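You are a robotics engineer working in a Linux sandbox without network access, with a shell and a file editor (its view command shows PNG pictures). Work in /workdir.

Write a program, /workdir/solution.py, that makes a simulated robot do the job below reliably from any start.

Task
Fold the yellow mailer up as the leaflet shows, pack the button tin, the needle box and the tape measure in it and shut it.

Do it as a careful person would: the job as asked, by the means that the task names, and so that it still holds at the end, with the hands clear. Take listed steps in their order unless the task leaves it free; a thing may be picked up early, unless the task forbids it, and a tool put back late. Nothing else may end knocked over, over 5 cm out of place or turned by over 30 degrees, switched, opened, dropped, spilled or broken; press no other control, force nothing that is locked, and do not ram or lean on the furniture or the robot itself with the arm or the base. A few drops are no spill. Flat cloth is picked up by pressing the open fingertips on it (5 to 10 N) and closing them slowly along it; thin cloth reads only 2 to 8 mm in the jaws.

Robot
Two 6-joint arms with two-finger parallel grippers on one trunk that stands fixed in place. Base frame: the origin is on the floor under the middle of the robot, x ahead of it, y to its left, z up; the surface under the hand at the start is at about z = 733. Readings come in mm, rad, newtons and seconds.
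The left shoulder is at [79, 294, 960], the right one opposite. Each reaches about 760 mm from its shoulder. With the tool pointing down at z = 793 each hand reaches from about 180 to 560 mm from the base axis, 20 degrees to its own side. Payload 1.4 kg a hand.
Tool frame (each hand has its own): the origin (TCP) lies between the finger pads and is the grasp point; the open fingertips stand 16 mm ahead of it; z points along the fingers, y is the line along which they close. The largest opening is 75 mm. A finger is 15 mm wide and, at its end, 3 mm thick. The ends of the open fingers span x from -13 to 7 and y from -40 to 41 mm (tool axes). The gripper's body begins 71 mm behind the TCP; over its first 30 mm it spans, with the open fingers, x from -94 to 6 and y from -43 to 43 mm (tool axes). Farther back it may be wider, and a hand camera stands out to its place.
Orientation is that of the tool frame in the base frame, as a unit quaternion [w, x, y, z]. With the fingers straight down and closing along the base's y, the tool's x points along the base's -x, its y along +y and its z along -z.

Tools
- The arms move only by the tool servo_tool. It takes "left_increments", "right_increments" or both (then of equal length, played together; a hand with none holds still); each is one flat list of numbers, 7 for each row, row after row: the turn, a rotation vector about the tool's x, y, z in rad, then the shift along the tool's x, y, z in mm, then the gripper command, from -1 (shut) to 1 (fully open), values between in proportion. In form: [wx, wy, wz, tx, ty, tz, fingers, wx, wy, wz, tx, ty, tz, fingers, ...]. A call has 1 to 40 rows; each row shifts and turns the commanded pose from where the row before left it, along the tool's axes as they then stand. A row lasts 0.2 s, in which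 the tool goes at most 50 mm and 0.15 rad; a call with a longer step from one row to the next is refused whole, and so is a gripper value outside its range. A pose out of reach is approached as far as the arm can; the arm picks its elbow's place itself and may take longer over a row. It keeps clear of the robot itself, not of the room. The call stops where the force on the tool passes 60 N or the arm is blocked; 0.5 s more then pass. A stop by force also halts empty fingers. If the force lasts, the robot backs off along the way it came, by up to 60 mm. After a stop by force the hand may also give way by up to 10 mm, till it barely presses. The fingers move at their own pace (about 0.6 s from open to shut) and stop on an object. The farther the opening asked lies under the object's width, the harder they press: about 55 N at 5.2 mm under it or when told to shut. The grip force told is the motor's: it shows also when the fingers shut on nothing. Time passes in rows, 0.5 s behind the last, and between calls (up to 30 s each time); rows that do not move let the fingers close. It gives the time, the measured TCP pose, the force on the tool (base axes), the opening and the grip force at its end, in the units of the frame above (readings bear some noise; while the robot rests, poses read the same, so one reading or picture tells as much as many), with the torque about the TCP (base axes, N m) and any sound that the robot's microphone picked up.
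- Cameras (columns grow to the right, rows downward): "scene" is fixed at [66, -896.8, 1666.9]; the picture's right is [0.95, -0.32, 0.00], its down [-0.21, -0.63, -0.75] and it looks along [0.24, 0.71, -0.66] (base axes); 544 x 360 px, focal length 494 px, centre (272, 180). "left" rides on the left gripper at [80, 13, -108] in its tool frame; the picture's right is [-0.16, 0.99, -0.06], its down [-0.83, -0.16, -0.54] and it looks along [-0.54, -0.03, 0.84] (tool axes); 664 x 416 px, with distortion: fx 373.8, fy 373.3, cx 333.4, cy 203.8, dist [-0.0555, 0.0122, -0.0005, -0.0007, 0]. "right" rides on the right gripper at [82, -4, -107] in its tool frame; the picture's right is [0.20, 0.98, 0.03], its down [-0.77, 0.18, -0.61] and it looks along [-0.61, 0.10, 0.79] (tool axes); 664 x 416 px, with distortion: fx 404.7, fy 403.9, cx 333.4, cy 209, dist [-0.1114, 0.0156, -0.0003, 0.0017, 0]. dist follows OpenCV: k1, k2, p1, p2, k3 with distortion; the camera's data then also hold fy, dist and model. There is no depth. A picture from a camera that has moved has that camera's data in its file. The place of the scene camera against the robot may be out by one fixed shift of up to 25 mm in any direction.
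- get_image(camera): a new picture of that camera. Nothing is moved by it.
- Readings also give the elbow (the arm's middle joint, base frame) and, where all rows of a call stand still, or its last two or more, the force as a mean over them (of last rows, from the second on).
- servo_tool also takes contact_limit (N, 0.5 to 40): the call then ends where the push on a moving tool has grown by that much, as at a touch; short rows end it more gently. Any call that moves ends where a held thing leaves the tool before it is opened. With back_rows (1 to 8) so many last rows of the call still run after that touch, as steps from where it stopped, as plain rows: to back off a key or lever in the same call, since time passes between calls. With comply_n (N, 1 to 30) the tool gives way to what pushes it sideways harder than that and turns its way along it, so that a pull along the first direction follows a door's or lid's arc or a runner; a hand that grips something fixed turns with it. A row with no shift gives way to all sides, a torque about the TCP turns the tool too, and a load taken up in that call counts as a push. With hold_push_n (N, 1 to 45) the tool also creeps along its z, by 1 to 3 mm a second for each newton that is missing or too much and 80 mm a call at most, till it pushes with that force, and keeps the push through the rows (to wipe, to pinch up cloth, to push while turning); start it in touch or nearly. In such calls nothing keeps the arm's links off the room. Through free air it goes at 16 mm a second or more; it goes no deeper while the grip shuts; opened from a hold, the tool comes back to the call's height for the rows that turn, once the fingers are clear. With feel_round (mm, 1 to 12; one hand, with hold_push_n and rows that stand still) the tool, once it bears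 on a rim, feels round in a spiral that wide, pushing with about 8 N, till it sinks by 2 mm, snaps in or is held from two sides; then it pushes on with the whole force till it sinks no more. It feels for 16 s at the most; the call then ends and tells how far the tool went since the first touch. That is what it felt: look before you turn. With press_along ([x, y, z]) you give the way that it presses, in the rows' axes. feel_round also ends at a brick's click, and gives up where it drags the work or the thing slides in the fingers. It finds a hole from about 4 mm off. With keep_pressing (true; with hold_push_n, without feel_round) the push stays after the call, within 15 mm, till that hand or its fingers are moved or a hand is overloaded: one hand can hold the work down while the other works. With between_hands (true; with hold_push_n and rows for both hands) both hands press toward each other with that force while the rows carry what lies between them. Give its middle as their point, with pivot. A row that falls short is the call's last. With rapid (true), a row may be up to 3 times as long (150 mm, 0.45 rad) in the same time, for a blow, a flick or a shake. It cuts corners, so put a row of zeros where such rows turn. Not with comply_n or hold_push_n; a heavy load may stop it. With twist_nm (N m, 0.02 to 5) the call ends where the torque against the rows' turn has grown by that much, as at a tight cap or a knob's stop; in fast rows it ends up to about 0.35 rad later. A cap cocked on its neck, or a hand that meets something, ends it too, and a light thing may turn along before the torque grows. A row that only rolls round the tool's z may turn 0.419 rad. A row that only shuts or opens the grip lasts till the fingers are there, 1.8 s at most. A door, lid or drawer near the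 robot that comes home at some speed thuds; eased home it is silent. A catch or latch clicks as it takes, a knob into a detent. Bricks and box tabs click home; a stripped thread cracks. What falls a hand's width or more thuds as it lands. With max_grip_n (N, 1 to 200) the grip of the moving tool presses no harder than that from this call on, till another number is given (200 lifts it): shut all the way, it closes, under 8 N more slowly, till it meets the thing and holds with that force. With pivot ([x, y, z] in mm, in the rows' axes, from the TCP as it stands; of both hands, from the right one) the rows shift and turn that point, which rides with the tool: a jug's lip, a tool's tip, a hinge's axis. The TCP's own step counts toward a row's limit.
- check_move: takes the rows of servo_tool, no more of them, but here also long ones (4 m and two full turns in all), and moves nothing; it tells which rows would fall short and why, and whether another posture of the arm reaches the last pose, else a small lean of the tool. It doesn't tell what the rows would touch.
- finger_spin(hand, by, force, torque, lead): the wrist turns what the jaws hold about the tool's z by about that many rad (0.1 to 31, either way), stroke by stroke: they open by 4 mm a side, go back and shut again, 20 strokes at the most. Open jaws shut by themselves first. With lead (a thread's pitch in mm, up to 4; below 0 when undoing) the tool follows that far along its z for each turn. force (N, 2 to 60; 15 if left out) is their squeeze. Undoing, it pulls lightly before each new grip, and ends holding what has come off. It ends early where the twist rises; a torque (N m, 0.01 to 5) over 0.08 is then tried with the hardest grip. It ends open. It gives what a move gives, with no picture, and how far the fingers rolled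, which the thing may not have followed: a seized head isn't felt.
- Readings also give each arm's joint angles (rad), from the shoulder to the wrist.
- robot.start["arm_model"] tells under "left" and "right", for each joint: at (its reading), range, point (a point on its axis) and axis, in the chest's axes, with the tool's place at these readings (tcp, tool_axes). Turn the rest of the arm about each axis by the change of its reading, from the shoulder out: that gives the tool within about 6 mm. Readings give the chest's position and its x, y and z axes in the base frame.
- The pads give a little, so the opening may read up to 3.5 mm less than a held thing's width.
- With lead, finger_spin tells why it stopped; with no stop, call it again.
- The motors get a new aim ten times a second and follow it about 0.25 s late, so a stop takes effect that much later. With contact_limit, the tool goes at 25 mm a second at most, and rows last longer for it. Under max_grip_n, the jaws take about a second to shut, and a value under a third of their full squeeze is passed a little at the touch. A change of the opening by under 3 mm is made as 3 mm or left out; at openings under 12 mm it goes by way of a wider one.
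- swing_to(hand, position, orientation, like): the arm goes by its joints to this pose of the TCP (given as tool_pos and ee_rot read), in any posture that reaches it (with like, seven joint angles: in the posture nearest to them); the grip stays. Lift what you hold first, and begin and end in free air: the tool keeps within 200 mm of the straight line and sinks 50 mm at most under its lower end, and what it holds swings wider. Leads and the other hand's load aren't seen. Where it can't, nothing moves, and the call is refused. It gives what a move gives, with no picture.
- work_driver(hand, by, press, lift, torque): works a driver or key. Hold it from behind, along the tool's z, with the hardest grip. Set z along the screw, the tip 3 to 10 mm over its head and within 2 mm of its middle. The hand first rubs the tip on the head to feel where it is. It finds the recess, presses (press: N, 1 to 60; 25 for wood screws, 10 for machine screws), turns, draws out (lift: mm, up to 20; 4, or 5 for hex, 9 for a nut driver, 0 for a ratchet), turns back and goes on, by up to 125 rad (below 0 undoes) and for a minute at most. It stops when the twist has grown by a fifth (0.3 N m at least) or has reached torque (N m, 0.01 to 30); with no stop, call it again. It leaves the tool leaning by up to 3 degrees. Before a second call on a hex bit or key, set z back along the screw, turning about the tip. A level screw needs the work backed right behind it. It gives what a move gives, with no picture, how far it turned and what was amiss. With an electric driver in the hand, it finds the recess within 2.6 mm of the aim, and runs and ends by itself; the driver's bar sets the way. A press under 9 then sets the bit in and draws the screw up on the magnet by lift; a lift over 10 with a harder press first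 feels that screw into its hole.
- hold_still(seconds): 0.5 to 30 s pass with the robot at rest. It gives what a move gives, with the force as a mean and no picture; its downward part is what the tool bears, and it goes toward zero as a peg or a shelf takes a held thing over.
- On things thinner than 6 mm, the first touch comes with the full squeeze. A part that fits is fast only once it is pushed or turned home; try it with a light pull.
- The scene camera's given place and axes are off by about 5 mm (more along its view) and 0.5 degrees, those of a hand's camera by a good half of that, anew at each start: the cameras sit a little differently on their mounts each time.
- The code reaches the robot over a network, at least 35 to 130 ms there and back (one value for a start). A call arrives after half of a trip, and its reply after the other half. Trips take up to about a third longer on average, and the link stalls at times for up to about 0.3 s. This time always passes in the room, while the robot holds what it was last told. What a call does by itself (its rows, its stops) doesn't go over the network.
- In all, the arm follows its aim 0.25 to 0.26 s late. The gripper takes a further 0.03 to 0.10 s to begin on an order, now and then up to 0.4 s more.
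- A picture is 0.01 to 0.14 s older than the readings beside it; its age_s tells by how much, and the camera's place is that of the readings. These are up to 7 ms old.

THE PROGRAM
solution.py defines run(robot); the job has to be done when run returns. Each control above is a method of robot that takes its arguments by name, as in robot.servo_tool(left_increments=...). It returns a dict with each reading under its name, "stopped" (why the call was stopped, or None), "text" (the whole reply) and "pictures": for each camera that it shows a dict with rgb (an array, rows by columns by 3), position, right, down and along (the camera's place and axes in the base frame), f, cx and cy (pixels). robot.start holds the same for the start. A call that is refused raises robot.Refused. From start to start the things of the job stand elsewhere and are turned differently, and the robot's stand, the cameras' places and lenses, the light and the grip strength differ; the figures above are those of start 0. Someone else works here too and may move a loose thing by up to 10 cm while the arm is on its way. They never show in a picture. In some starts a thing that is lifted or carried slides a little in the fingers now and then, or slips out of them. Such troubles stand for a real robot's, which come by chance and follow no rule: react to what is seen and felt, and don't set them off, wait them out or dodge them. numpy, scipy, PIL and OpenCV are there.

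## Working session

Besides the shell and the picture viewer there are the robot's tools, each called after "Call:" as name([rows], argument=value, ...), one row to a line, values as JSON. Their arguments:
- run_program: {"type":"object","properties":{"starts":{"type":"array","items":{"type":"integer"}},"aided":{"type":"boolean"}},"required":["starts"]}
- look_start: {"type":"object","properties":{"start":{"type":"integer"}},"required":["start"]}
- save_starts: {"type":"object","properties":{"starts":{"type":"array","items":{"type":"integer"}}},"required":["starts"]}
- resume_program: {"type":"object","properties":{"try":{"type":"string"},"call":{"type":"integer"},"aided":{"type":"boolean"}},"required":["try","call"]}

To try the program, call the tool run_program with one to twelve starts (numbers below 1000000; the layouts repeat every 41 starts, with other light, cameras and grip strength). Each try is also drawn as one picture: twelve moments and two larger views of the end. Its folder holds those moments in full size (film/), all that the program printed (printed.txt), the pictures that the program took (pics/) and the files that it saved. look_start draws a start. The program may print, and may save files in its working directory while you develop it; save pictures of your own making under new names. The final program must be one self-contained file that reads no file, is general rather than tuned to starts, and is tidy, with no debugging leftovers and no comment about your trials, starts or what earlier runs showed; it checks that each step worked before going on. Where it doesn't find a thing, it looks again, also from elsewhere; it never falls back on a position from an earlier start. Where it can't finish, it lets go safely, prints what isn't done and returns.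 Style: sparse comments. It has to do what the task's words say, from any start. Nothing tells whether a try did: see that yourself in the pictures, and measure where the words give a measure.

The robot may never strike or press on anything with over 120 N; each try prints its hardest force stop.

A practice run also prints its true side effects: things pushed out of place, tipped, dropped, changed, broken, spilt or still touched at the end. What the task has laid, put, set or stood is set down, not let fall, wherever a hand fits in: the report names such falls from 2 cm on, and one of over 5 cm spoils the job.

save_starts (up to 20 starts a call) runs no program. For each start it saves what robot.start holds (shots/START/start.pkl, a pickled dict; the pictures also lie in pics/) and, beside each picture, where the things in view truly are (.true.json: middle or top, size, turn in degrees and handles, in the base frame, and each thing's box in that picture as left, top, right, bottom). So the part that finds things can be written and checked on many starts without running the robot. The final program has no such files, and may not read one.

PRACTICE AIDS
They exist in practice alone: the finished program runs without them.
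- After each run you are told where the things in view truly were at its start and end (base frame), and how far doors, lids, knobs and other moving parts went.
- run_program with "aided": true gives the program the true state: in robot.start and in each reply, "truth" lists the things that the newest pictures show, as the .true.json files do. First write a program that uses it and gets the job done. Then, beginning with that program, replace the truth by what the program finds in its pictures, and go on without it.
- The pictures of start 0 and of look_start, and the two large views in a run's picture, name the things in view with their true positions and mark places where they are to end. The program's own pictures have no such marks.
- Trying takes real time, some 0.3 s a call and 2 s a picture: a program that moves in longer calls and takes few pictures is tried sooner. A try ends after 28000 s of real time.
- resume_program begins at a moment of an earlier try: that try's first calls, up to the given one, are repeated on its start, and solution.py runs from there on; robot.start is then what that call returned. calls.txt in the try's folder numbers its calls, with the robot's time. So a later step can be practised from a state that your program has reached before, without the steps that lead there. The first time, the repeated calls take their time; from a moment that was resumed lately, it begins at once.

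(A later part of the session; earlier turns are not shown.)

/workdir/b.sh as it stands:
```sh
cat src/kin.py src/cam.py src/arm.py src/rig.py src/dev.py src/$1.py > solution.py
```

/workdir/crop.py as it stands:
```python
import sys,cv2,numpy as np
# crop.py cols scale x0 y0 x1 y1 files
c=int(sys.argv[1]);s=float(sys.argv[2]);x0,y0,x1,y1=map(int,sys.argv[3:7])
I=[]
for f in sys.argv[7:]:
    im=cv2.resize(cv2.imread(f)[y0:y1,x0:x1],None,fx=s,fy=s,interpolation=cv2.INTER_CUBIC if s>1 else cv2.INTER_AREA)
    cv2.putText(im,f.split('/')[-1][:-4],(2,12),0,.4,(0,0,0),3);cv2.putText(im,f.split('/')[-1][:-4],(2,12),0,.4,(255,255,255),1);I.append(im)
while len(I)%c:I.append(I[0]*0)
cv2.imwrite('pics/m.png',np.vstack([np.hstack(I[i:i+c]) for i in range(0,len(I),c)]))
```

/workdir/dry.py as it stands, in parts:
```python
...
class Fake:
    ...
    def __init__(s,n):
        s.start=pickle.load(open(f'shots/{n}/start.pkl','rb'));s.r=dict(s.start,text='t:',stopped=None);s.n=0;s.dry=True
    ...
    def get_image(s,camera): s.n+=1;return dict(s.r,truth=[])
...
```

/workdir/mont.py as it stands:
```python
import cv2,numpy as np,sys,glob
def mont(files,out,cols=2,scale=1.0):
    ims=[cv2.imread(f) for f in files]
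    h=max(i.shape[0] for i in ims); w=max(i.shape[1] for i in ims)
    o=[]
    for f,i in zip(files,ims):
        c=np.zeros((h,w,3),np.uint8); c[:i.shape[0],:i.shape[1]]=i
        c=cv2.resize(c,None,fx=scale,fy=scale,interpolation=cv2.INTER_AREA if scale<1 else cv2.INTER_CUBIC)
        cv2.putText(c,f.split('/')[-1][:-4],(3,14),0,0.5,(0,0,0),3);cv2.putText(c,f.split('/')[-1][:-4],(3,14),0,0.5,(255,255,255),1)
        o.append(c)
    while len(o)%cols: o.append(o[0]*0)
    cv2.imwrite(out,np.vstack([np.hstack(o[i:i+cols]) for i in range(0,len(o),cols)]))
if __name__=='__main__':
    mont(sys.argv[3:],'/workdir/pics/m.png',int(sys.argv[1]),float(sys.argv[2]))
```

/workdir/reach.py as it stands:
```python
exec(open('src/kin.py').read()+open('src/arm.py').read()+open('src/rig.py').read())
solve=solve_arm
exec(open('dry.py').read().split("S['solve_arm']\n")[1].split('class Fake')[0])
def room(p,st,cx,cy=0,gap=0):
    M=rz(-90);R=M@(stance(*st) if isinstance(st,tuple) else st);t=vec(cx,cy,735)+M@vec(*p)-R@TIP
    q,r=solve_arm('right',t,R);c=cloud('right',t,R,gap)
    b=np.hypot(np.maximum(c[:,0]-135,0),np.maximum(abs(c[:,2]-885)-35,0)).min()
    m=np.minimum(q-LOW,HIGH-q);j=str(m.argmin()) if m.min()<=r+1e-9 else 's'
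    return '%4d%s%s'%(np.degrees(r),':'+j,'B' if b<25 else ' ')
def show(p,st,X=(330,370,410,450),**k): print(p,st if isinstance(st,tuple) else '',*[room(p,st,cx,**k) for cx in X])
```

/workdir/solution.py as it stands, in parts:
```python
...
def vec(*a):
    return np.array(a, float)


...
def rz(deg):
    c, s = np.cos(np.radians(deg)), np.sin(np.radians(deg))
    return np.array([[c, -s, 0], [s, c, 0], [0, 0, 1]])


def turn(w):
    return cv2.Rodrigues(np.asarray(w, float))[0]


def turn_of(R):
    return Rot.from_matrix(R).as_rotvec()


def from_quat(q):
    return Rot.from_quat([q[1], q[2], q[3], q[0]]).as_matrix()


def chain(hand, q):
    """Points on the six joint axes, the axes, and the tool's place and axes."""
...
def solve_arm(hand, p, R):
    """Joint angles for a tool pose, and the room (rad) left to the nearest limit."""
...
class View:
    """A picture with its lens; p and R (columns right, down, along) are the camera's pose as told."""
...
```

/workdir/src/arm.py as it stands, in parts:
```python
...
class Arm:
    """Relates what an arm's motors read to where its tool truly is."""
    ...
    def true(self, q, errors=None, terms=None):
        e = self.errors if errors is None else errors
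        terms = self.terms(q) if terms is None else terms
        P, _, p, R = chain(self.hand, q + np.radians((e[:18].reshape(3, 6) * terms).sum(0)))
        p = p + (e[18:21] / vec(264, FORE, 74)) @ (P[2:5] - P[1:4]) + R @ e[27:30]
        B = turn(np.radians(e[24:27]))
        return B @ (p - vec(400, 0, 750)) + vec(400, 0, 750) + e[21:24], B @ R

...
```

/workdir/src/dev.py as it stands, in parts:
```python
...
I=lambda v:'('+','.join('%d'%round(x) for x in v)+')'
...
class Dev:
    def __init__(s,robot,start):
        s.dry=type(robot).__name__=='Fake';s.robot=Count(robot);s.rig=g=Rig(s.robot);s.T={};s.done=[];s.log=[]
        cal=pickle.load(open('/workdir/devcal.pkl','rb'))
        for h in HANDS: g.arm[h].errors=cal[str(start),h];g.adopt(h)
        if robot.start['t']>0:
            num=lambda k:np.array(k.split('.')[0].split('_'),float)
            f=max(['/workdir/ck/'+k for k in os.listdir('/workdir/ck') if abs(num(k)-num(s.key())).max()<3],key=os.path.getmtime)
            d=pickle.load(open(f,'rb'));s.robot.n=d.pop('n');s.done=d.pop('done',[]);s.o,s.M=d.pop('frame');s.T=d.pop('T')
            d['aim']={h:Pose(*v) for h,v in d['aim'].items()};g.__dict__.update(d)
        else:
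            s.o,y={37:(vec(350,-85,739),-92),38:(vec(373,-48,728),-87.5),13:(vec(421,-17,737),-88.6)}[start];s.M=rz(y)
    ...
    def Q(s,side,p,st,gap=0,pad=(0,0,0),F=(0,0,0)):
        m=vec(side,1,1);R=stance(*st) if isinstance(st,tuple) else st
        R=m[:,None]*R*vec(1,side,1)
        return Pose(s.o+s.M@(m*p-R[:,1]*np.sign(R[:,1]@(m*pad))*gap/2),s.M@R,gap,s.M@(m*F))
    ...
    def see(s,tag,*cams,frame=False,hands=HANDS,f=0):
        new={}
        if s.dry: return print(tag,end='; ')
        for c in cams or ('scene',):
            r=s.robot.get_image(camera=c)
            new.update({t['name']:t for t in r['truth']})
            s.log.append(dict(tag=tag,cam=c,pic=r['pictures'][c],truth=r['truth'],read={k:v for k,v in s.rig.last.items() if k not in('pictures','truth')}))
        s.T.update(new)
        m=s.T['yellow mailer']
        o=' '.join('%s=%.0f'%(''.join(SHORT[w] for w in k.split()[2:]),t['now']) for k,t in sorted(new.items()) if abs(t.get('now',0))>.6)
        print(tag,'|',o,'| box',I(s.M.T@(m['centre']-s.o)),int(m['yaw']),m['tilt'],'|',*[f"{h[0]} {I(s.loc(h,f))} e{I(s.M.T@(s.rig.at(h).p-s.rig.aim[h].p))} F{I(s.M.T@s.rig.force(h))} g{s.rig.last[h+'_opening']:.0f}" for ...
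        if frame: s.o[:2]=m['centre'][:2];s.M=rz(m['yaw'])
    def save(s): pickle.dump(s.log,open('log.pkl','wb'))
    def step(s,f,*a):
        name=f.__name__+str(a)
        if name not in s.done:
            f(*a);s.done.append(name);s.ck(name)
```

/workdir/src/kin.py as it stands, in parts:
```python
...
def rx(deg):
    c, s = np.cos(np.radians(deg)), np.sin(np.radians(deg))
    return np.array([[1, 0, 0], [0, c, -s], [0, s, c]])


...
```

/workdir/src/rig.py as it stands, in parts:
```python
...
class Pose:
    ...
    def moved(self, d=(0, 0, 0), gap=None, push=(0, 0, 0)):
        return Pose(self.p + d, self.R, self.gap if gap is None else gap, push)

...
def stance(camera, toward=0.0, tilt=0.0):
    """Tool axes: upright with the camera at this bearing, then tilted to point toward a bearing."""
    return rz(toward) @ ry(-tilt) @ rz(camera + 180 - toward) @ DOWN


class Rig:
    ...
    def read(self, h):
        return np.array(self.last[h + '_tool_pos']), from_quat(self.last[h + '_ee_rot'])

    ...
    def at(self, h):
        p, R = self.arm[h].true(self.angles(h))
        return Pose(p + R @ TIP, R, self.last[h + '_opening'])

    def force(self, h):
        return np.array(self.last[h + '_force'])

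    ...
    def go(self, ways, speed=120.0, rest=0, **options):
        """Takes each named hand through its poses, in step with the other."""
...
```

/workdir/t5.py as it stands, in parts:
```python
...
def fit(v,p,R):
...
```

```bash
cd /workdir && cat > src/e9.py <<'E'
HAND={1:'right',-1:'left'}
def cs(a): return np.cos(np.radians(a)),np.sin(np.radians(a))
def run(robot):
    d=Dev(robot,38);g=d.rig;Q=d.Q
    def hold(s,x,y,st=(-90,180,35),z=3,F=25):
        h=HAND[s]
        g.go({h:[Q(s,(x,y,z+70),st),Q(s,(x,y,z+8),st)]})
        g.go({h:[Q(s,(x,y,z),st),Q(s,(x,y,z),st,F=(0,0,-F))]},30)
    def up(s,z=70,x=0):
        h=HAND[s];g.go({h:[g.aim[h].moved(),g.aim[h].moved(d.M@(s*x,0,z))]})
    def pry(s,hinge,edge,y,top,N=6):
        h=HAND[s];q=lambda p,F=(0,0,0):Q(s,p,(-90,180,20),40,(1,0,0),F);L=edge-hinge
        g.go({h:[q((edge+10,y,60)),q((edge+7,y,8))]})
        g.go({h:[q((edge+6,y,0),(0,0,-2)),q((edge,y,0),(-1,0,-2)),q((edge,y,0),(-N,0,-2))]},25)
        def arc(a,r,F=0,T=0):
            c,n=cs(a);return q((hinge+r*c,y,1+r*n),(-F*c-T*n,0,-F*n+T*c))
        g.go({h:[arc(a,L,N,min(a,25)/25) for a in np.linspace(0,top,7)]},50,rest=10);d.see('pry',h,hands=[h])
        g.go({h:[arc(top,L),arc(top-5,L+15)]},50);d.see('rel',h,hands=[h])
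    def ear(s,e):
        hold(-s,20,0)
        pry(s,95,149,81*e,35)
    def spat(s):
        h=HAND[s]
        q=lambda p,F=(0,0,0),a=0:Q(s,p,rx(a)@stance(-90,180,62),74,(0,0,-1),F)
        see=lambda t:d.see(t,h,hands=[h])
        g.go({h:[g.aim[h].moved((0,0,40)),q((165,101,50)),q((160,101,10))]})
        g.go({h:[q((155,101,2))]},30);see('down')
        for x in (115,100,90,82): g.go({h:[q((x,101,2),(-1 if x<110 else 0,0,0))]},30);see(x)
        def arc(a,r=44,T=5,x=82):
            c,n=cs(a);return q((x,59+r*c+4*n,2+r*n),(-1*(T>0),-T*n,T*c),min(a,35))
        for a in (10,20,40,60,75,90): g.go({h:arc(a,T=min(5,a/4))},30);see(a)
        d.see('s','scene')
        g.go({h:[arc(60,T=0),arc(35,T=0),arc(35,T=0,x=190)]},60);see('rel')
    def over(s):
        h=HAND[s]
        q=lambda p,F=(0,0,0):Q(s,p,(-73,197,55),0,F=F)
        see=lambda t:d.see(t,h,hands=[h])
        def arc(a,r=50,T=0,x=78):
            c,n=cs(a);return q((x,59+r*c+7*n,1.5+r*n-7*c),(0,-T*n,T*c))
        g.go({h:[arc(30,x=170),arc(30)]},80)
        for A in (100,120,135):
            g.go({h:[arc(a,T=np.clip((a-45)/4,0,6)) for a in np.linspace(40,A,8)]},60,rest=30);see(A)
            d.see('s','scene')
            g.go({h:[arc(a) for a in np.linspace(A-20,40,5)]},60);see('rel')
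        g.go({h:arc(40,x=170)})
    d.step(ear,1,1)
    d.step(spat,1)
    def rehold(): up(-1);hold(-1,165,20)
    d.step(rehold)
    d.step(over,1)
E
sh b.sh e9; python3 dry.py 38
```

```text
pry; rel; down; 115; 100; 90; 82; 10; 20; 40; 60; 75; 90; s; rel; Traceback (most recent call last):
  File "/workdir/dry.py", line 42, in <module>
    S['run'](Fake(int(sys.argv[1])))
    ~~~~~~~~^^^^^^^^^^^^^^^^^^^^^^^^
  File "solution.py", line 367, in run
    d.step(over,1)
    ~~~~~~^^^^^^^^
  File "solution.py", line 317, in step
    f(*a);s.done.append(name);s.ck(name)
    ~^^^^
  File "solution.py", line 357, in over
    g.go({h:[arc(30,x=170),arc(30)]},80)
    ~~~~^^^^^^^^^^^^^^^^^^^^^^^^^^^^^^^^
  File "solution.py", line 254, in go
    self.play({h: p[1:] + p[-1:] * rest for h, p in paths.items()}, **options)
    ~~~~~~~~~^^^^^^^^^^^^^^^^^^^^^^^^^^^^^^^^^^^^^^^^^^^^^^^^^^^^^^^^^^^^^^^^^
  File "solution.py", line 231, in play
    rows = {h + '_increments': [float(x) for pose in path[k:k + 40] for x in self.row(h, pose)]
                                                                             ~~~~~~~~^^^^^^^^^
  File "solution.py", line 217, in row
    raise Trouble('the %s hand cannot reach %s' % (h, pose.p.round()))
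<run_path>.Trouble: the right hand cannot reach [ 486. -213.  748.]
```

```bash
cd /workdir && sed -i 's/q=lambda p,F=(0,0,0):Q(s,p,(-73,197,55),0,F=F)/q=lambda p,F=(0,0,0):Q(s,p,(-75,195,55) if p[0]<100 else (-90,180,55),0,F=F)/; s/\[arc(30,x=170),arc(30)\]/[arc(36,x=170),arc(36)]/' src/e9.py; sh b.sh e9; python3 dry.py 38
```

```text
pry; rel; down; 115; 100; 90; 82; 10; 20; 40; 60; 75; 90; s; rel; 100; s; rel; 120; s; rel; 135; s; rel; 
```

Call:
run_program(starts=[38], aided=true)

```text
start 38: the program ran to its end; ended at 89 s after 58 calls; force stops 0; side effects: mk box left inner is still touched; picture: runs/025_start38/film.png
truly, at the start (base frame, mm): yellow mailer middle [373.0, -48.0, 729.0], turned -87.0 degrees; button tin middle [579.0, 210.0, 740.0], turned 8.0 degrees; yellow mailer inside top [377.0, -48.0, 731.0], turned -87.0 degrees; needle box middle [559.0, 324.0, 737.0], turned -50.0 degrees; tape measure middle [541.0, -204.0, 737.0], turned 99.0 degrees; yellow mailer right inner wall middle [381.0, -235.0, 729.0], turned to 0.0 degrees (shut 90.0, open 0.0); yellow mailer right wall top middle [380.0, -205.0, 729.0], turned to 0.0 degrees (shut 90.0, open 0.0); yellow mailer right front ear middle [293.0, -173.0, 729.0], turned to -0.0 degrees (shut 90.0, open 0.0); yellow mailer right outer wall middle [379.0, -174.0, 729.0], turned to -0.0 degrees (shut 90.0, open 0.0); yellow mailer right back ear middle [464.0, -165.0, 729.0], turned to 0.0 degrees (shut 90.0, open 0.0); yellow mailer left inner wall middle [365.0, 139.0, 729.0], turned to 0.0 degrees (shut 90.0, open 0.0)
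truly, at the end (base frame, mm): yellow mailer middle [371.0, -56.0, 729.0], turned -89.0 degrees; button tin middle [579.0, 210.0, 740.0], turned 8.0 degrees; yellow mailer inside top [375.0, -56.0, 731.0], turned -89.0 degrees; needle box middle [559.0, 324.0, 737.0], turned -50.0 degrees; tape measure middle [548.0, -206.0, 737.0], turned 135.0 degrees; yellow mailer left inner wall middle [368.0, 131.0, 729.0], turned to 0.8 degrees (shut 90.0, open 0.0); yellow mailer left wall top middle [368.0, 101.0, 729.0], turned to -0.8 degrees (shut 90.0, open 0.0); yellow mailer left outer wall middle [369.0, 70.0, 729.0], turned to 0.0 degrees (shut 90.0, open 0.0); yellow mailer right back ear middle [454.0, -174.0, 747.0], turned to 22.5 degrees (shut 90.0, open 0.0); yellow mailer left back ear middle [453.0, 66.0, 738.0], turned to 1.3 degrees (shut 90.0, open 0.0); yellow mailer right lid wing middle [541.0, -160.0, 761.0], turned to -0.4 degrees (shut 90.0, open 0.0); yellow mailer right inner wall middle [374.0, -243.0, 730.0], turned to 0.3 degrees (shut 90.0, open 0.0); yellow mailer left front ear middle [284.0, 63.0, 730.0], turned to 1.3 degrees (shut 90.0, open 0.0); yellow mailer right wall top middle [373.0, -213.0, 730.0], turned to 0.3 degrees (shut 90.0, open 0.0); yellow mailer right outer wall middle [373.0, -182.0, 729.0], turned to 0.2 degrees (shut 90.0, open 0.0); yellow mailer left lid wing middle [537.0, 54.0, 761.0], turned to -0.0 degrees (shut 90.0, open 0.0)
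truly, parts that move: yellow mailer right inner wall turns from 90 (shut) to 0 (open) degrees: 0 at the start, 0 to 0.3 on the way, 0.3 at the end; yellow mailer right wall top turns from 90 (shut) to 0 (open) degrees: 0 at the start, 0 to 0.3 on the way, 0.3 at the end; yellow mailer right front ear turns from 90 (shut) to 0 (open) degrees: -0 at the start, -0 to -0 on the way, 0 at the end; yellow mailer right outer wall turns from 90 (shut) to 0 (open) degrees: -0 at the start, -1.4 to 2.2 on the way, 0.2 at the end; yellow mailer right back ear turns from 90 (shut) to 0 (open) degrees: 0 at the start, 0 to 46.3 on the way, 22.5 at the end; yellow mailer left inner wall turns from 90 (shut) to 0 (open) degrees: 0 at the start, 0 to 3.1 on the way, 0.8 at the end; yellow mailer front wall turns from 90 (shut) to 0 (open) degrees: 0 at the start, 0 to 0.1 on the way, 0.1 at the end; yellow mailer back wall turns from 90 (shut) to 0 (open) degrees: -0 at the start, -0 to 53.7 on the way, 9 at the end
pry | RbE=4 | box (0,0,1) -87 0 | r (99,78,40) e(-21,-3,1) F(0,0,0) g39
rel | RbE=4 | box (0,0,1) -87 0 | r (135,83,42) e(-1,2,-1) F(1,4,-1) g39
CK ear(1, 1) 9
down | RbE=4 | box (0,0,1) -87 0 | r (138,100,34) e(1,-1,0) F(0,-4,4) g74
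115 | RbE=16 | box (0,0,1) -87 0 | r (101,102,35) e(3,1,1) F(2,2,0) g74
100 | RbE=24 | box (0,0,1) -87 0 | r (84,101,35) e(1,0,0) F(3,1,-1) g74
90 | RbE=27 | box (0,0,1) -87 0 | r (79,101,35) e(7,0,0) F(3,0,0) g74
82 | RbE=29 | box (0,0,1) -87 0 | r (77,103,35) e(13,2,0) F(6,1,0) g74
10 | b=5 RbE=29 | box (0,0,1) -87 0 | r (74,97,37) e(9,0,-4) F(5,3,-4) g74
20 | b=14 RbE=31 | box (0,0,1) -87 0 | r (73,91,43) e(8,0,-5) F(5,6,-8) g75
40 | b=30 RbE=33 | box (0,0,1) -87 0 | r (73,79,49) e(8,2,-8) F(2,4,-9) g75
60 | b=44 RbE=33 | box (0,0,1) -87 0 | r (72,70,56) e(7,5,-11) F(3,7,-6) g75
75 | b=53 RbE=33 | box (1,0,1) -88 0 | r (73,64,59) e(8,9,-12) F(2,8,-4) g75
90 | b=54 RbE=34 | box (1,-2,1) -89 0 | r (75,58,58) e(10,14,-14) F(1,8,-8) g75
s | b=54 RbE=34 | box (1,-2,1) -89 0 | l (-27,-7,-5) e(-7,-7,-8) F(-1,1,27) g0 r (75,58,58) e(10,14,-14) F(1,8,-8) g75
rel | b=23 RbE=16 | box (1,-2,1) -89 0 | r (174,77,53) e(1,-1,-1) F(-1,0,2) g74
CK spat(1,) 36
CK rehold() 40
100 | b=18 LbE=3 LfE=4 Lin=3 Lout=6 Ltop=3 RbE=40 | box (-3,-8,28) -91 12 | r (90,52,47) e(12,-6,-5) F(4,3,0) g0
s | b=18 LbE=3 LfE=4 Lin=3 Lout=6 Ltop=3 RbE=40 | box (-3,-8,28) -91 12 | l (-170,15,-2) e(-5,-5,-5) F(-1,1,25) g0 r (90,52,47) e(12,-6,-5) F(4,3,0) g0
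rel | b=11 LbE=2 LfE=3 Lin=3 Lout=4 Ltop=2 RbE=42 RlidW=3 | box (2,8,21) -86 9 | r (87,92,27) e(9,-10,-2) F(2,-6,2) g0
120 | b=18 LbE=3 LfE=5 Lin=3 Lout=6 Ltop=3 RbE=41 RlidW=3 | box (-2,-8,28) -91 12 | r (84,50,39) e(6,10,-9) F(2,7,1) g0
s | b=18 LbE=3 LfE=5 Lin=3 Lout=6 Ltop=3 RbE=41 RlidW=3 | box (-2,-8,28) -91 12 | l (-170,15,-2) e(-5,-5,-5) F(-1,0,24) g0 r (84,50,39) e(6,10,-9) F(2,7,1) g0
rel | b=10 LbE=2 LfE=3 Lin=2 Lout=4 Ltop=2 RbE=46 RlidW=7 Rout=-1 | box (2,8,21) -85 9 | r (85,87,25) e(7,-15,-3) F(4,4,-1) g0
135 | b=20 LbE=5 LfE=6 Lin=2 Lout=7 Ltop=2 RbE=42 RlidW=3 Rout=2 | box (-1,-9,25) -91 11 | r (84,48,34) e(6,20,-8) F(2,7,1) g0
s | b=20 LbE=5 LfE=6 Lin=2 Lout=7 Ltop=2 RbE=42 RlidW=3 Rout=2 | box (-1,-9,25) -91 11 | l (-169,14,-2) e(-4,-6,-5) F(0,-1,25) g0 r (84,48,34) e(6,20,-8) F(2,7,1) g0
rel | b=9 LbE=2 LfE=3 Lin=2 Lout=4 Ltop=2 RbE=46 RlidW=7 Rout=-1 | box (3,7,21) -86 9 | r (86,85,26) e(8,-17,-3) F(2,-10,1) g0
CK over(1,) 58
```

```bash
cd /workdir && d=runs/025_start38/pics; ls $d/*.png | sed 's/.*\///' | tr '\n' ' '; F=($(ls $d/*right.png)); S=($(ls $d/*scene.png)); python3 mont.py 3 0.7 ${F[1]} ${F[3]} ${F[5]} ${F[7]} ${F[9]} ${F[11]} ${F[13]} ${S[1]} ${F[15]}
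```

```text
000_left.png 000_right.png 000_scene.png 009_right.png 011_right.png 016_right.png 018_right.png 020_right.png 023_right.png 025_right.png 027_right.png 029_right.png 031_right.png 034_right.png 036_right.png 038_right.png 039_scene.png 041_right.png 052_right.png 053_scene.png 055_right.png 058_right.png 059_scene.png 061_right.png 064_right.png 065_scene.png 067_right.png 
```

View /workdir/pics/m.png

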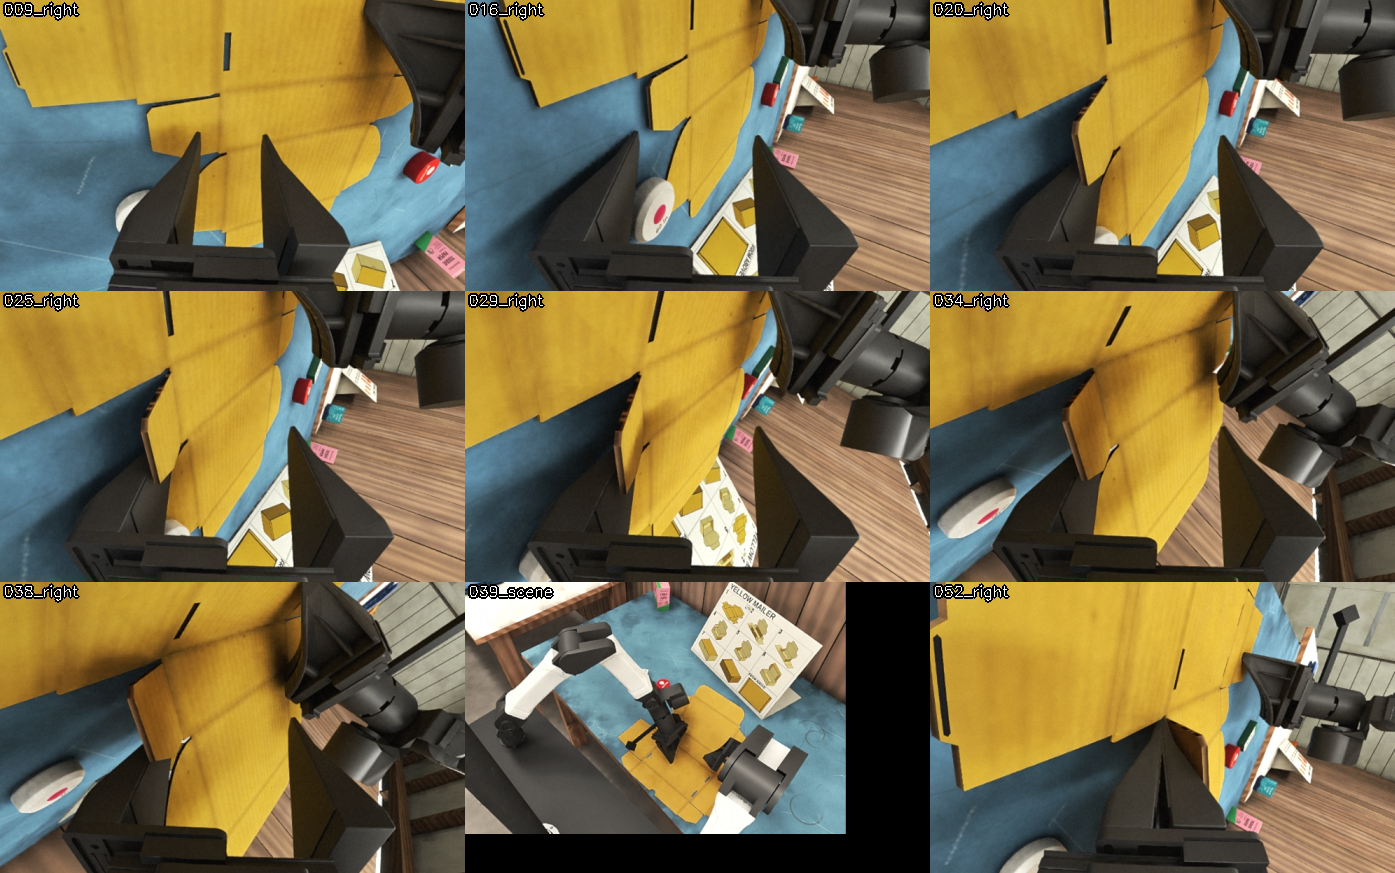

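```bash
cd /workdir && d=runs/021_start13/pics; F=($(ls $d/*right.png | tail -11)); python3 crop.py 6 3 245 160 320 250 ${F[0]} ${F[1]} ${F[3]} ${F[5]} ${F[7]} ${F[10]}
```

```text
(no output)
```

View /workdir/pics/m.png

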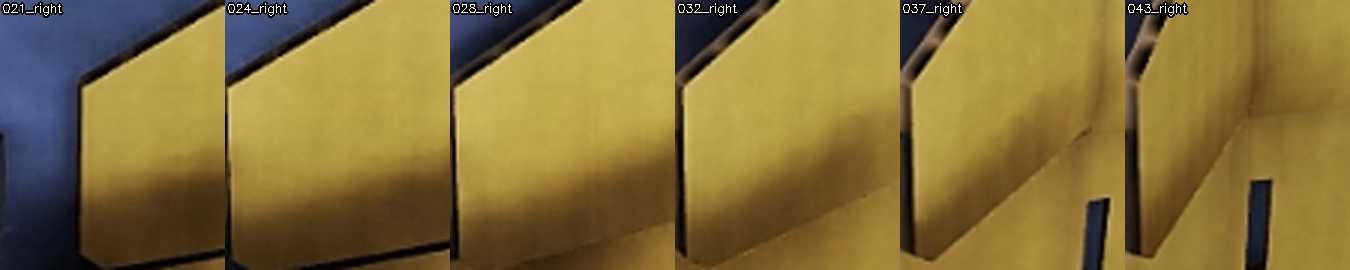

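```bash
cd /workdir && python3 - <<'E'
s=open('src/dev.py').read()
s=s.replace("    def __init__(s,robot,start):\n","""    def __init__(s,robot,start=None):
        if start is None: start=min((13,37,38),key=lambda n:np.abs(np.subtract(pickle.load(open(f'/workdir/shots/{n}/start.pkl','rb'))['left_tool_pos'],robot.start['left_tool_pos'])).sum())
""")
s=s.replace("truth=r['truth'],read=","truth=r['truth'],sent=dict(s.rig.sent),read=")
open('src/dev.py','w').write(s)
E
cat > src/e10.py <<'E'
HAND={1:'right',-1:'left'}
def cs(a): return np.cos(np.radians(a)),np.sin(np.radians(a))
def run(robot):
    d=Dev(robot);g=d.rig;Q=d.Q
    def hold(s,x,y,st=(-70,180,35),z=3,F=25):
        h=HAND[s]
        g.go({h:[Q(s,(x,y,z+70),st),Q(s,(x,y,z+8),st)]})
        r=d.robot.get_image(camera=h);d.log.append(dict(tag='free',cam=h,pic=r['pictures'][h],sent=dict(g.sent),read={k:v for k,v in g.last.items() if k not in('pictures','truth')}))
        g.go({h:[Q(s,(x,y,z),st),Q(s,(x,y,z),st,F=(0,0,-F))]},30)
        r=d.robot.get_image(camera=h);d.log.append(dict(tag='hold',cam=h,pic=r['pictures'][h],sent=dict(g.sent),read={k:v for k,v in g.last.items() if k not in('pictures','truth')}))
    def pry(s,hinge,edge,y,N,tilt):
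        h=HAND[s];q=lambda p,F=(0,0,0):Q(s,p,(-90 if y>0 else -80,180,tilt),40,(1,0,0),F);L=edge-hinge
        g.go({h:[q((edge+10,y,60)),q((edge+5,y,8))]})
        g.go({h:[q((edge+4,y,0),(0,0,-2)),q((edge,y,0),(-2,0,-4)),q((edge,y,0),(-N,0,-4))]},25)
        def arc(a,r,F=0,T=0):
            c,n=cs(a);return q((hinge+r*c,y,1+r*n),(-F*c-T*n,0,-F*n+T*c))
        out=[I(d.M.T@(g.at(h).p-g.aim[h].p)),I(d.M.T@g.force(h))]
        for a in (0,8,16,24,32,40,50):
            g.go({h:arc(a,L,N,min(a,25)/20)},50);r=d.robot.get_image(camera=h)
            out+=[round(t['now']) for t in r['truth'] if t['name']==f"yellow mailer {h} {'back' if y>0 else 'front'} ear"]
        print(h,y,N,tilt,*out)
        g.go({h:[arc(a,L),arc(a,L+15),q((edge+10,y,90))]},50)
    for s,e,N,tilt in ((1,1,6,20),(1,-1,6,10),(-1,1,9,10),(-1,-1,4,10)):
        hold(-s,20,81*e)
        pry(s,95,149,81*e,N,tilt)
        h=HAND[-s];g.go({h:[g.aim[h].moved(),g.aim[h].moved((0,0,70)),Q(-s,(150,0,90),(-70,180,20))]})
    d.save()
E
sh b.sh e10; python3 dry.py 37 2>&1 | tail
```

```text
   ! 27 {'right body': 18.7}
   ! 28 {'right body': 18.06}
right -81 6 10 (-22,8,1) (0,0,0)
   ! 43 {'right body': 24.17}
   ! 44 {'left body': 21.66}
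left 81 9 10 (46,0,1) (0,0,-1)
   ! 69 {'right body': 13.92}
   ! 72 {'left body': 23.67}
left -81 4 10 (17,6,-2) (0,0,-1)
   ! 88 {'right body': 13.92}
```

Call:
run_program(starts=[38,37], aided=true)

```text
start 38: the program crashed; ended at 31 s after 25 calls; force stops 0; side effects: mk box front is still touched; picture: runs/026_start38/film.png
truly, at the start (base frame, mm): yellow mailer middle [373.0, -48.0, 729.0], turned -87.0 degrees; button tin middle [579.0, 210.0, 740.0], turned 8.0 degrees; yellow mailer inside top [377.0, -48.0, 731.0], turned -87.0 degrees; needle box middle [559.0, 324.0, 737.0], turned -50.0 degrees; tape measure middle [541.0, -204.0, 737.0], turned 99.0 degrees; yellow mailer right inner wall middle [381.0, -235.0, 729.0], turned to 0.0 degrees (shut 90.0, open 0.0); yellow mailer right wall top middle [380.0, -205.0, 729.0], turned to 0.0 degrees (shut 90.0, open 0.0); yellow mailer right front ear middle [293.0, -173.0, 729.0], turned to -0.0 degrees (shut 90.0, open 0.0); yellow mailer right outer wall middle [379.0, -174.0, 729.0], turned to -0.0 degrees (shut 90.0, open 0.0); yellow mailer right back ear middle [464.0, -165.0, 729.0], turned to 0.0 degrees (shut 90.0, open 0.0); yellow mailer left inner wall middle [365.0, 139.0, 729.0], turned to 0.0 degrees (shut 90.0, open 0.0)
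truly, at the end (base frame, mm): yellow mailer middle [373.0, -48.0, 729.0], turned -87.0 degrees; button tin middle [579.0, 210.0, 740.0], turned 8.0 degrees; yellow mailer inside top [377.0, -48.0, 731.0], turned -87.0 degrees; needle box middle [559.0, 324.0, 737.0], turned -50.0 degrees; tape measure middle [541.0, -204.0, 737.0], turned 99.0 degrees; yellow mailer front wall middle [287.0, -52.0, 729.0], turned to -0.0 degrees (shut 90.0, open 0.0); yellow mailer left front ear middle [283.0, 69.0, 729.0], turned to 0.0 degrees (shut 90.0, open 0.0); yellow mailer right back ear middle [464.0, -165.0, 731.0], turned to 3.0 degrees (shut 90.0, open 0.0); yellow mailer left outer wall middle [368.0, 78.0, 729.0], turned to 0.0 degrees (shut 90.0, open 0.0); yellow mailer right wall top middle [380.0, -205.0, 729.0], turned to -0.0 degrees (shut 90.0, open 0.0); yellow mailer right outer wall middle [379.0, -174.0, 729.0], turned to 0.0 degrees (shut 90.0, open 0.0); yellow mailer right inner wall middle [381.0, -235.0, 729.0], turned to -0.0 degrees (shut 90.0, open 0.0); yellow mailer right lid wing middle [551.0, -148.0, 729.0], turned to 0.0 degrees (shut 90.0, open 0.0); yellow mailer left wall top middle [366.0, 108.0, 729.0], turned to -0.0 degrees (shut 90.0, open 0.0); yellow mailer right front ear middle [293.0, -173.0, 729.0], turned to 0.0 degrees (shut 90.0, open 0.0); yellow mailer back wall middle [460.0, -44.0, 729.0], turned to -0.0 degrees (shut 90.0, open 0.0)
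truly, parts that move: yellow mailer right inner wall turns from 90 (shut) to 0 (open) degrees: 0 at the start, 0 to 0 on the way, -0 at the end; yellow mailer right wall top turns from 90 (shut) to 0 (open) degrees: 0 at the start, 0 to 0 on the way, -0 at the end; yellow mailer right front ear turns from 90 (shut) to 0 (open) degrees: -0 at the start, -0 to -0 on the way, 0 at the end; yellow mailer right outer wall turns from 90 (shut) to 0 (open) degrees: -0 at the start, -0 to -0 on the way, 0 at the end; yellow mailer right back ear turns from 90 (shut) to 0 (open) degrees: 0 at the start, 0 to 15 on the way, 3 at the end; yellow mailer left inner wall turns from 90 (shut) to 0 (open) degrees: 0 at the start, 0 to 0 on the way, -0 at the end; yellow mailer back wall turns from 90 (shut) to 0 (open) degrees: -0 at the start, -0 to -0 on the way, -0 at the end; yellow mailer left back ear turns from 90 (shut) to 0 (open) degrees: 0 at the start, 0 to 0 on the way, 0 at the end
right 81 6 20 (-5,-1,0) (4,-5,7) 0 7 15 3 3 3 3
["left hand out of reach, approached as far as the arm can: row 6 (row 6: the arm would meet the robot's body; short by 11.0 mm and 0.035 rad)"]
Traceback (most recent call last):
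  File "solution.py", line 342, in run
    hold(-s,20,81*e)
    ~~~~^^^^^^^^^^^^
  File "solution.py", line 327, in hold
    g.go({h:[Q(s,(x,y,z),st),Q(s,(x,y,z),st,F=(0,0,-F))]},30)
    ~~~~^^^^^^^^^^^^^^^^^^^^^^^^^^^^^^^^^^^^^^^^^^^^^^^^^^^^^
  File "solution.py", line 254, in go
    self.play({h: p[1:] + p[-1:] * rest for h, p in paths.items()}, **options)
    ~~~~~~~~~^^^^^^^^^^^^^^^^^^^^^^^^^^^^^^^^^^^^^^^^^^^^^^^^^^^^^^^^^^^^^^^^^
  File "solution.py", line 241, in play
    raise Trouble(str(notes))
<run_path>.Trouble: ["left hand out of reach, approached as far as the arm can: row 6 (row 6: the arm would meet the robot's body; short by 11.0 mm and 0.035 rad)"]

start 37: the program crashed; ended at 28 s after 25 calls; force stops 0; side effects: mk box front is still touched; picture: runs/026_start37/film.png
truly, at the start (base frame, mm): yellow mailer middle [350.0, -85.0, 741.0], turned -92.0 degrees; button tin middle [355.0, 258.0, 751.0], turned 73.0 degrees; yellow mailer inside top [354.0, -86.0, 742.0], turned -92.0 degrees; needle box middle [380.0, -393.0, 750.0], turned -5.0 degrees; tape measure middle [513.0, 229.0, 748.0], turned -30.0 degrees; yellow mailer left front ear middle [268.0, 38.0, 741.0], turned to -0.0 degrees (shut 90.0, open 0.0); yellow mailer left wall top middle [355.0, 71.0, 741.0], turned to 0.0 degrees (shut 90.0, open 0.0); yellow mailer left outer wall middle [354.0, 41.0, 741.0], turned to -0.0 degrees (shut 90.0, open 0.0); yellow mailer left inner wall middle [356.0, 102.0, 741.0], turned to 0.0 degrees (shut 90.0, open 0.0); yellow mailer right front ear middle [261.0, -203.0, 741.0], turned to -0.0 degrees (shut 90.0, open 0.0); yellow mailer right outer wall middle [346.0, -211.0, 741.0], turned to -0.0 degrees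 (shut 90.0, open 0.0); yellow mailer front wall middle [264.0, -83.0, 741.0], turned to 0.0 degrees (shut 90.0, open 0.0); yellow mailer right wall top middle [345.0, -242.0, 741.0], turned to 0.0 degrees (shut 90.0, open 0.0); yellow mailer right inner wall middle [344.0, -272.0, 741.0], turned to 0.0 degrees (shut 90.0, open 0.0); yellow mailer left back ear middle [439.0, 33.0, 741.0], turned to 0.0 degrees (shut 90.0, open 0.0); yellow mailer right back ear middle [431.0, -209.0, 741.0], turned to 0.0 degrees (shut 90.0, open 0.0)
truly, at the end (base frame, mm): yellow mailer middle [350.0, -86.0, 741.0], turned -92.0 degrees; button tin middle [355.0, 258.0, 751.0], turned 73.0 degrees; needle box middle [380.0, -393.0, 750.0], turned -5.0 degrees; tape measure middle [513.0, 229.0, 748.0], turned -30.0 degrees; yellow mailer front wall middle [264.0, -83.0, 741.0], turned to 0.0 degrees (shut 90.0, open 0.0); yellow mailer left front ear middle [269.0, 38.0, 741.0], turned to 0.0 degrees (shut 90.0, open 0.0); yellow mailer right back ear middle [432.0, -208.0, 749.0], turned to 18.9 degrees (shut 90.0, open 0.0); yellow mailer left outer wall middle [354.0, 40.0, 741.0], turned to 0.0 degrees (shut 90.0, open 0.0); yellow mailer right wall top middle [345.0, -243.0, 741.0], turned to 0.0 degrees (shut 90.0, open 0.0); yellow mailer right outer wall middle [346.0, -212.0, 741.0], turned to 0.0 degrees (shut 90.0, open 0.0); yellow mailer right inner wall middle [344.0, -273.0, 741.0], turned to -0.0 degrees (shut 90.0, open 0.0); yellow mailer right lid wing middle [520.0, -198.0, 741.0], turned to 0.0 degrees (shut 90.0, open 0.0); yellow mailer left wall top middle [355.0, 71.0, 741.0], turned to -0.0 degrees (shut 90.0, open 0.0); yellow mailer right front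 ear middle [261.0, -204.0, 741.0], turned to 0.0 degrees (shut 90.0, open 0.0); yellow mailer back wall middle [437.0, -88.0, 741.0], turned to -0.0 degrees (shut 90.0, open 0.0); yellow mailer left inner wall middle [356.0, 101.0, 741.0], turned to -0.0 degrees (shut 90.0, open 0.0)
truly, parts that move: yellow mailer left front ear turns from 90 (shut) to 0 (open) degrees: -0 at the start, -0 to -0 on the way, 0 at the end; yellow mailer left wall top turns from 90 (shut) to 0 (open) degrees: 0 at the start, 0 to 0 on the way, -0 at the end; yellow mailer left outer wall turns from 90 (shut) to 0 (open) degrees: -0 at the start, -0 to -0 on the way, 0 at the end; yellow mailer left inner wall turns from 90 (shut) to 0 (open) degrees: 0 at the start, 0 to 0 on the way, -0 at the end; yellow mailer right front ear turns from 90 (shut) to 0 (open) degrees: -0 at the start, -0 to -0 on the way, 0 at the end; yellow mailer right outer wall turns from 90 (shut) to 0 (open) degrees: -0 at the start, -0 to -0 on the way, 0 at the end; yellow mailer front wall turns from 90 (shut) to 0 (open) degrees: 0 at the start, 0 to 0 on the way, 0 at the end; yellow mailer right wall top turns from 90 (shut) to 0 (open) degrees: 0 at the start, 0 to 0 on the way, 0 at the end
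right 81 6 20 (-5,-2,1) (5,1,7) 1 7 15 25 30 37 46
["left hand out of reach, approached as far as the arm can: row 4 (row 4: the arm would meet the robot's body; short by 19.0 mm and 0.07 rad)"]
Traceback (most recent call last):
  File "solution.py", line 342, in run
    hold(-s,20,81*e)
    ~~~~^^^^^^^^^^^^
  File "solution.py", line 327, in hold
    g.go({h:[Q(s,(x,y,z),st),Q(s,(x,y,z),st,F=(0,0,-F))]},30)
    ~~~~^^^^^^^^^^^^^^^^^^^^^^^^^^^^^^^^^^^^^^^^^^^^^^^^^^^^^
  File "solution.py", line 254, in go
    self.play({h: p[1:] + p[-1:] * rest for h, p in paths.items()}, **options)
    ~~~~~~~~~^^^^^^^^^^^^^^^^^^^^^^^^^^^^^^^^^^^^^^^^^^^^^^^^^^^^^^^^^^^^^^^^^
  File "solution.py", line 241, in play
    raise Trouble(str(notes))
<run_path>.Trouble: ["left hand out of reach, approached as far as the arm can: row 4 (row 4: the arm would meet the robot's body; short by 19.0 mm and 0.07 rad)"]
```

```bash
cd /workdir && python3 - <<'E'
s=open('src/e10.py').read()
s=s[:s.index("    for s,e,N,tilt in")]+'''        g.go({h:[Q(s,(140,y,30),(-90,180,0)),Q(s,(140,y,3),(-90,180,0),F=(0,0,-3))]},50,rest=20)
        g.go({h:[Q(s,(140,y,60),(-90,180,0))]});d.see('flat',h,hands=[])
    for s,L in ((1,((6,5),(6,35),(10,20))),(-1,((4,12),(6,12),(10,12)))):
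        hold(-s,20,81)
        for N,tilt in L: pry(s,95,149,81,N,tilt)
        h=HAND[-s];g.go({h:[g.aim[h].moved(),g.aim[h].moved((0,0,70)),Q(-s,(150,0,90),(-70,180,20))]})
        d.save()
'''
s=s.replace("(0,8,16,24,32,40,50)","(0,8,14,18,22,26,30)")
open('src/e10.py','w').write(s)
E
sh b.sh e10; python3 dry.py 38 2>&1 | grep '!'
```

```text
(no output)
```

Call:
run_program(starts=[38], aided=true)

```text
start 38: the program ran to its end; ended at 145 s after 130 calls; force stops 0; side effects: none; picture: runs/027_start38/film.png
truly, at the start (base frame, mm): yellow mailer middle [373.0, -48.0, 729.0], turned -87.0 degrees; button tin middle [579.0, 210.0, 740.0], turned 8.0 degrees; yellow mailer inside top [377.0, -48.0, 731.0], turned -87.0 degrees; needle box middle [559.0, 324.0, 737.0], turned -50.0 degrees; tape measure middle [541.0, -204.0, 737.0], turned 99.0 degrees; yellow mailer right inner wall middle [381.0, -235.0, 729.0], turned to 0.0 degrees (shut 90.0, open 0.0); yellow mailer right wall top middle [380.0, -205.0, 729.0], turned to 0.0 degrees (shut 90.0, open 0.0); yellow mailer right front ear middle [293.0, -173.0, 729.0], turned to -0.0 degrees (shut 90.0, open 0.0); yellow mailer right outer wall middle [379.0, -174.0, 729.0], turned to -0.0 degrees (shut 90.0, open 0.0); yellow mailer right back ear middle [464.0, -165.0, 729.0], turned to 0.0 degrees (shut 90.0, open 0.0); yellow mailer left inner wall middle [365.0, 139.0, 729.0], turned to 0.0 degrees (shut 90.0, open 0.0)
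truly, at the end (base frame, mm): yellow mailer middle [373.0, -48.0, 729.0], turned -87.0 degrees; button tin middle [579.0, 210.0, 740.0], turned 8.0 degrees; yellow mailer inside top [377.0, -48.0, 731.0], turned -87.0 degrees; needle box middle [559.0, 324.0, 737.0], turned -50.0 degrees; tape measure middle [541.0, -204.0, 737.0], turned 99.0 degrees; yellow mailer left back ear middle [453.0, 74.0, 739.0], turned to 21.7 degrees (shut 90.0, open 0.0); yellow mailer right wall top middle [380.0, -205.0, 729.0], turned to -0.0 degrees (shut 90.0, open 0.0); yellow mailer right inner wall middle [381.0, -235.0, 729.0], turned to -0.0 degrees (shut 90.0, open 0.0); yellow mailer right outer wall middle [379.0, -174.0, 729.0], turned to 0.0 degrees (shut 90.0, open 0.0); yellow mailer left wall top middle [366.0, 108.0, 729.0], turned to -0.0 degrees (shut 90.0, open 0.0); yellow mailer left outer wall middle [368.0, 78.0, 729.0], turned to 0.0 degrees (shut 90.0, open 0.0); yellow mailer left inner wall middle [365.0, 139.0, 729.0], turned to -0.0 degrees (shut 90.0, open 0.0); yellow mailer left lid wing middle [541.0, 66.0, 729.0], turned to 0.0 degrees (shut 90.0, open 0.0); yellow mailer right back ear middle [464.0, -165.0, 734.0], turned to 10.9 degrees (shut 90.0, open 0.0); yellow mailer right front ear middle [293.0, -173.0, 729.0], turned to -0.0 degrees (shut 90.0, open 0.0); yellow mailer back wall middle [460.0, -45.0, 729.0], turned to -0.0 degrees (shut 90.0, open 0.0)
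truly, parts that move: yellow mailer right inner wall turns from 90 (shut) to 0 (open) degrees: 0 at the start, 0 to 0 on the way, -0 at the end; yellow mailer right wall top turns from 90 (shut) to 0 (open) degrees: 0 at the start, 0 to 0 on the way, -0 at the end; yellow mailer right front ear turns from 90 (shut) to 0 (open) degrees: -0 at the start, -0 to -0 on the way, -0 at the end; yellow mailer right outer wall turns from 90 (shut) to 0 (open) degrees: -0 at the start, -0 to -0 on the way, 0 at the end; yellow mailer right back ear turns from 90 (shut) to 0 (open) degrees: 0 at the start, 0 to 64.1 on the way, 10.9 at the end; yellow mailer left inner wall turns from 90 (shut) to 0 (open) degrees: 0 at the start, 0 to 0 on the way, -0 at the end; yellow mailer back wall turns from 90 (shut) to 0 (open) degrees: -0 at the start, -0 to -0 on the way, -0 at the end; yellow mailer left back ear turns from 90 (shut) to 0 (open) degrees: 0 at the start, 0 to 70.9 on the way, 21.7 at the end
right 81 6 5 (-6,-2,0) (7,-1,5) 2 6 12 16 24 26 28
flat | RbE=6 | box (0,0,1) -87 0 |
right 81 6 35 (-11,-4,2) (4,4,2) 21 26 31 36 39 41 46
flat | RbE=8 | box (0,0,1) -87 0 |
right 81 10 20 (-10,-3,2) (9,2,8) 8 52 56 60 61 64 64
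flat | RbE=11 | box (0,0,1) -87 0 |
left 81 4 12 (3,-3,0) (-6,-6,6) 0 6 13 16 21 6 6
flat | LbE=5 RbE=11 | box (0,0,1) -87 0 |
left 81 6 12 (5,-2,1) (-7,-4,5) 7 14 18 23 31 33 48
flat | LbE=9 RbE=11 | box (0,0,1) -87 0 |
left 81 10 12 (8,-3,1) (-11,-5,2) 10 21 45 65 68 69 71
flat | LbE=22 RbE=11 | box (0,0,1) -87 0 |
```

```bash
cd /workdir
cat > t.py <<'E'
exec(open('t5.py').read().split('X,Y=np.meshgrid')[0]);exec(open('src/arm.py').read())
cal=pickle.load(open('devcal.pkl','rb'))
for run,c,yaw in (('026_start37',vec(350,-85,742),-92),('026_start38',vec(373,-48,731),-87.5),('027_start38',vec(373,-48,731),-87.5)):
  try:L=pickle.load(open(f'runs/{run}/log.pkl','rb'))
  except: continue
  Rm=rz(yaw)
  for e in L:
    if e['tag'] not in('free','hold'): continue
    h=e['cam'];a=Arm(h);x=a.errors=cal[run[-2:],h]
    v=View(e['pic']);pt=np.array(e['read'][h+'_tool_pos']);Rt=from_quat(e['read'][h+'_ee_rot']);q=solve_arm(h,pt,Rt)[0]
    cc,C=Rt.T@(v.p-pt)+x[30:33],turn(np.radians(x[33:]))@Rt.T@v.R
    b,B=a.true(q);p,R,n,m=fit(v,Rm.T@(b+B@cc-c),Rm.T@B@C)
    B2=Rm@R@C.T;b2=Rm@p+c-B2@cc
    dq=solve_arm(h,*e['sent'][h])[0]-q
    print(e['tag'],h,n,round(m,2),'tip',Rm.T@(b2+B2[:,2]*16-c),'dp',b2-b,'dR',np.degrees(turn_of(B2@B.T)),'wind',np.degrees(dq))
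    P_,A,p_,R_=chain(h,q);J=np.c_[np.cross(A,p_-P_),A].T
    print('      dq',np.degrees(np.linalg.solve(J,np.r_[b2-b,turn_of(B2@B.T)])),e['read'][h+'_force'])
for k,x in cal.items(): print(k,x[12:18])
E
python3 t.py
```

```text
free left 106 0.43 tip [-23.09  80.1    4.5 ] dp [ 1.58  1.24 -0.34] dR [-0.28 -0.36  0.23] wind [ 0.19  0.46 -0.5   0.29 -0.14 -0.09]
      dq [-0.24 -0.14  0.5  -0.82 -0.09  0.03] [3.0, -1.4, -1.3]
hold left 82 0.23 tip [-23.5   79.86   1.18] dp [ 5.38 -2.39  9.23] dR [-1.18  0.31  0.59] wind [ 0.05  8.69  4.57  4.1  13.08 -3.5 ]
      dq [-0.38 -0.25 -1.37  0.98 -1.05  0.7 ] [1.5, -1.3, 26.0]
free right 123 0.53 tip [21.94 81.23  7.43] dp [ 0.39 -1.52  0.02] dR [-0.14  0.35 -0.06] wind [ 0.11  0.32  0.6  -0.49 -0.33  0.13]
      dq [-0.19  0.22 -0.49  0.73 -0.02 -0.15] [0.8, 0.1, 1.8]
hold right 120 0.32 tip [23.18 78.03  3.3 ] dp [ 1.5   0.08 10.01] dR [ 0.88 -1.65 -0.87] wind [ 0.06  7.66  4.36  1.48 11.87 -3.18]
      dq [-0.16 -2.63  2.83 -2.53 -0.1   0.89] [1.1, 1.1, 23.7]
('37', 'left') [-0.   -0.08  0.01  0.37  0.04 -0.  ]
('37', 'right') [-0.    0.27  0.24  0.41  0.26  0.  ]
('38', 'left') [-0.    0.09  0.2   0.52  0.17 -0.  ]
('38', 'right') [0.   0.08 0.25 0.04 0.17 0.  ]
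('13', 'left') [-0.   -0.11  0.15  0.26  0.07 -0.  ]
('13', 'right') [-0.    0.33  0.05  0.51  0.17 -0.  ]
```

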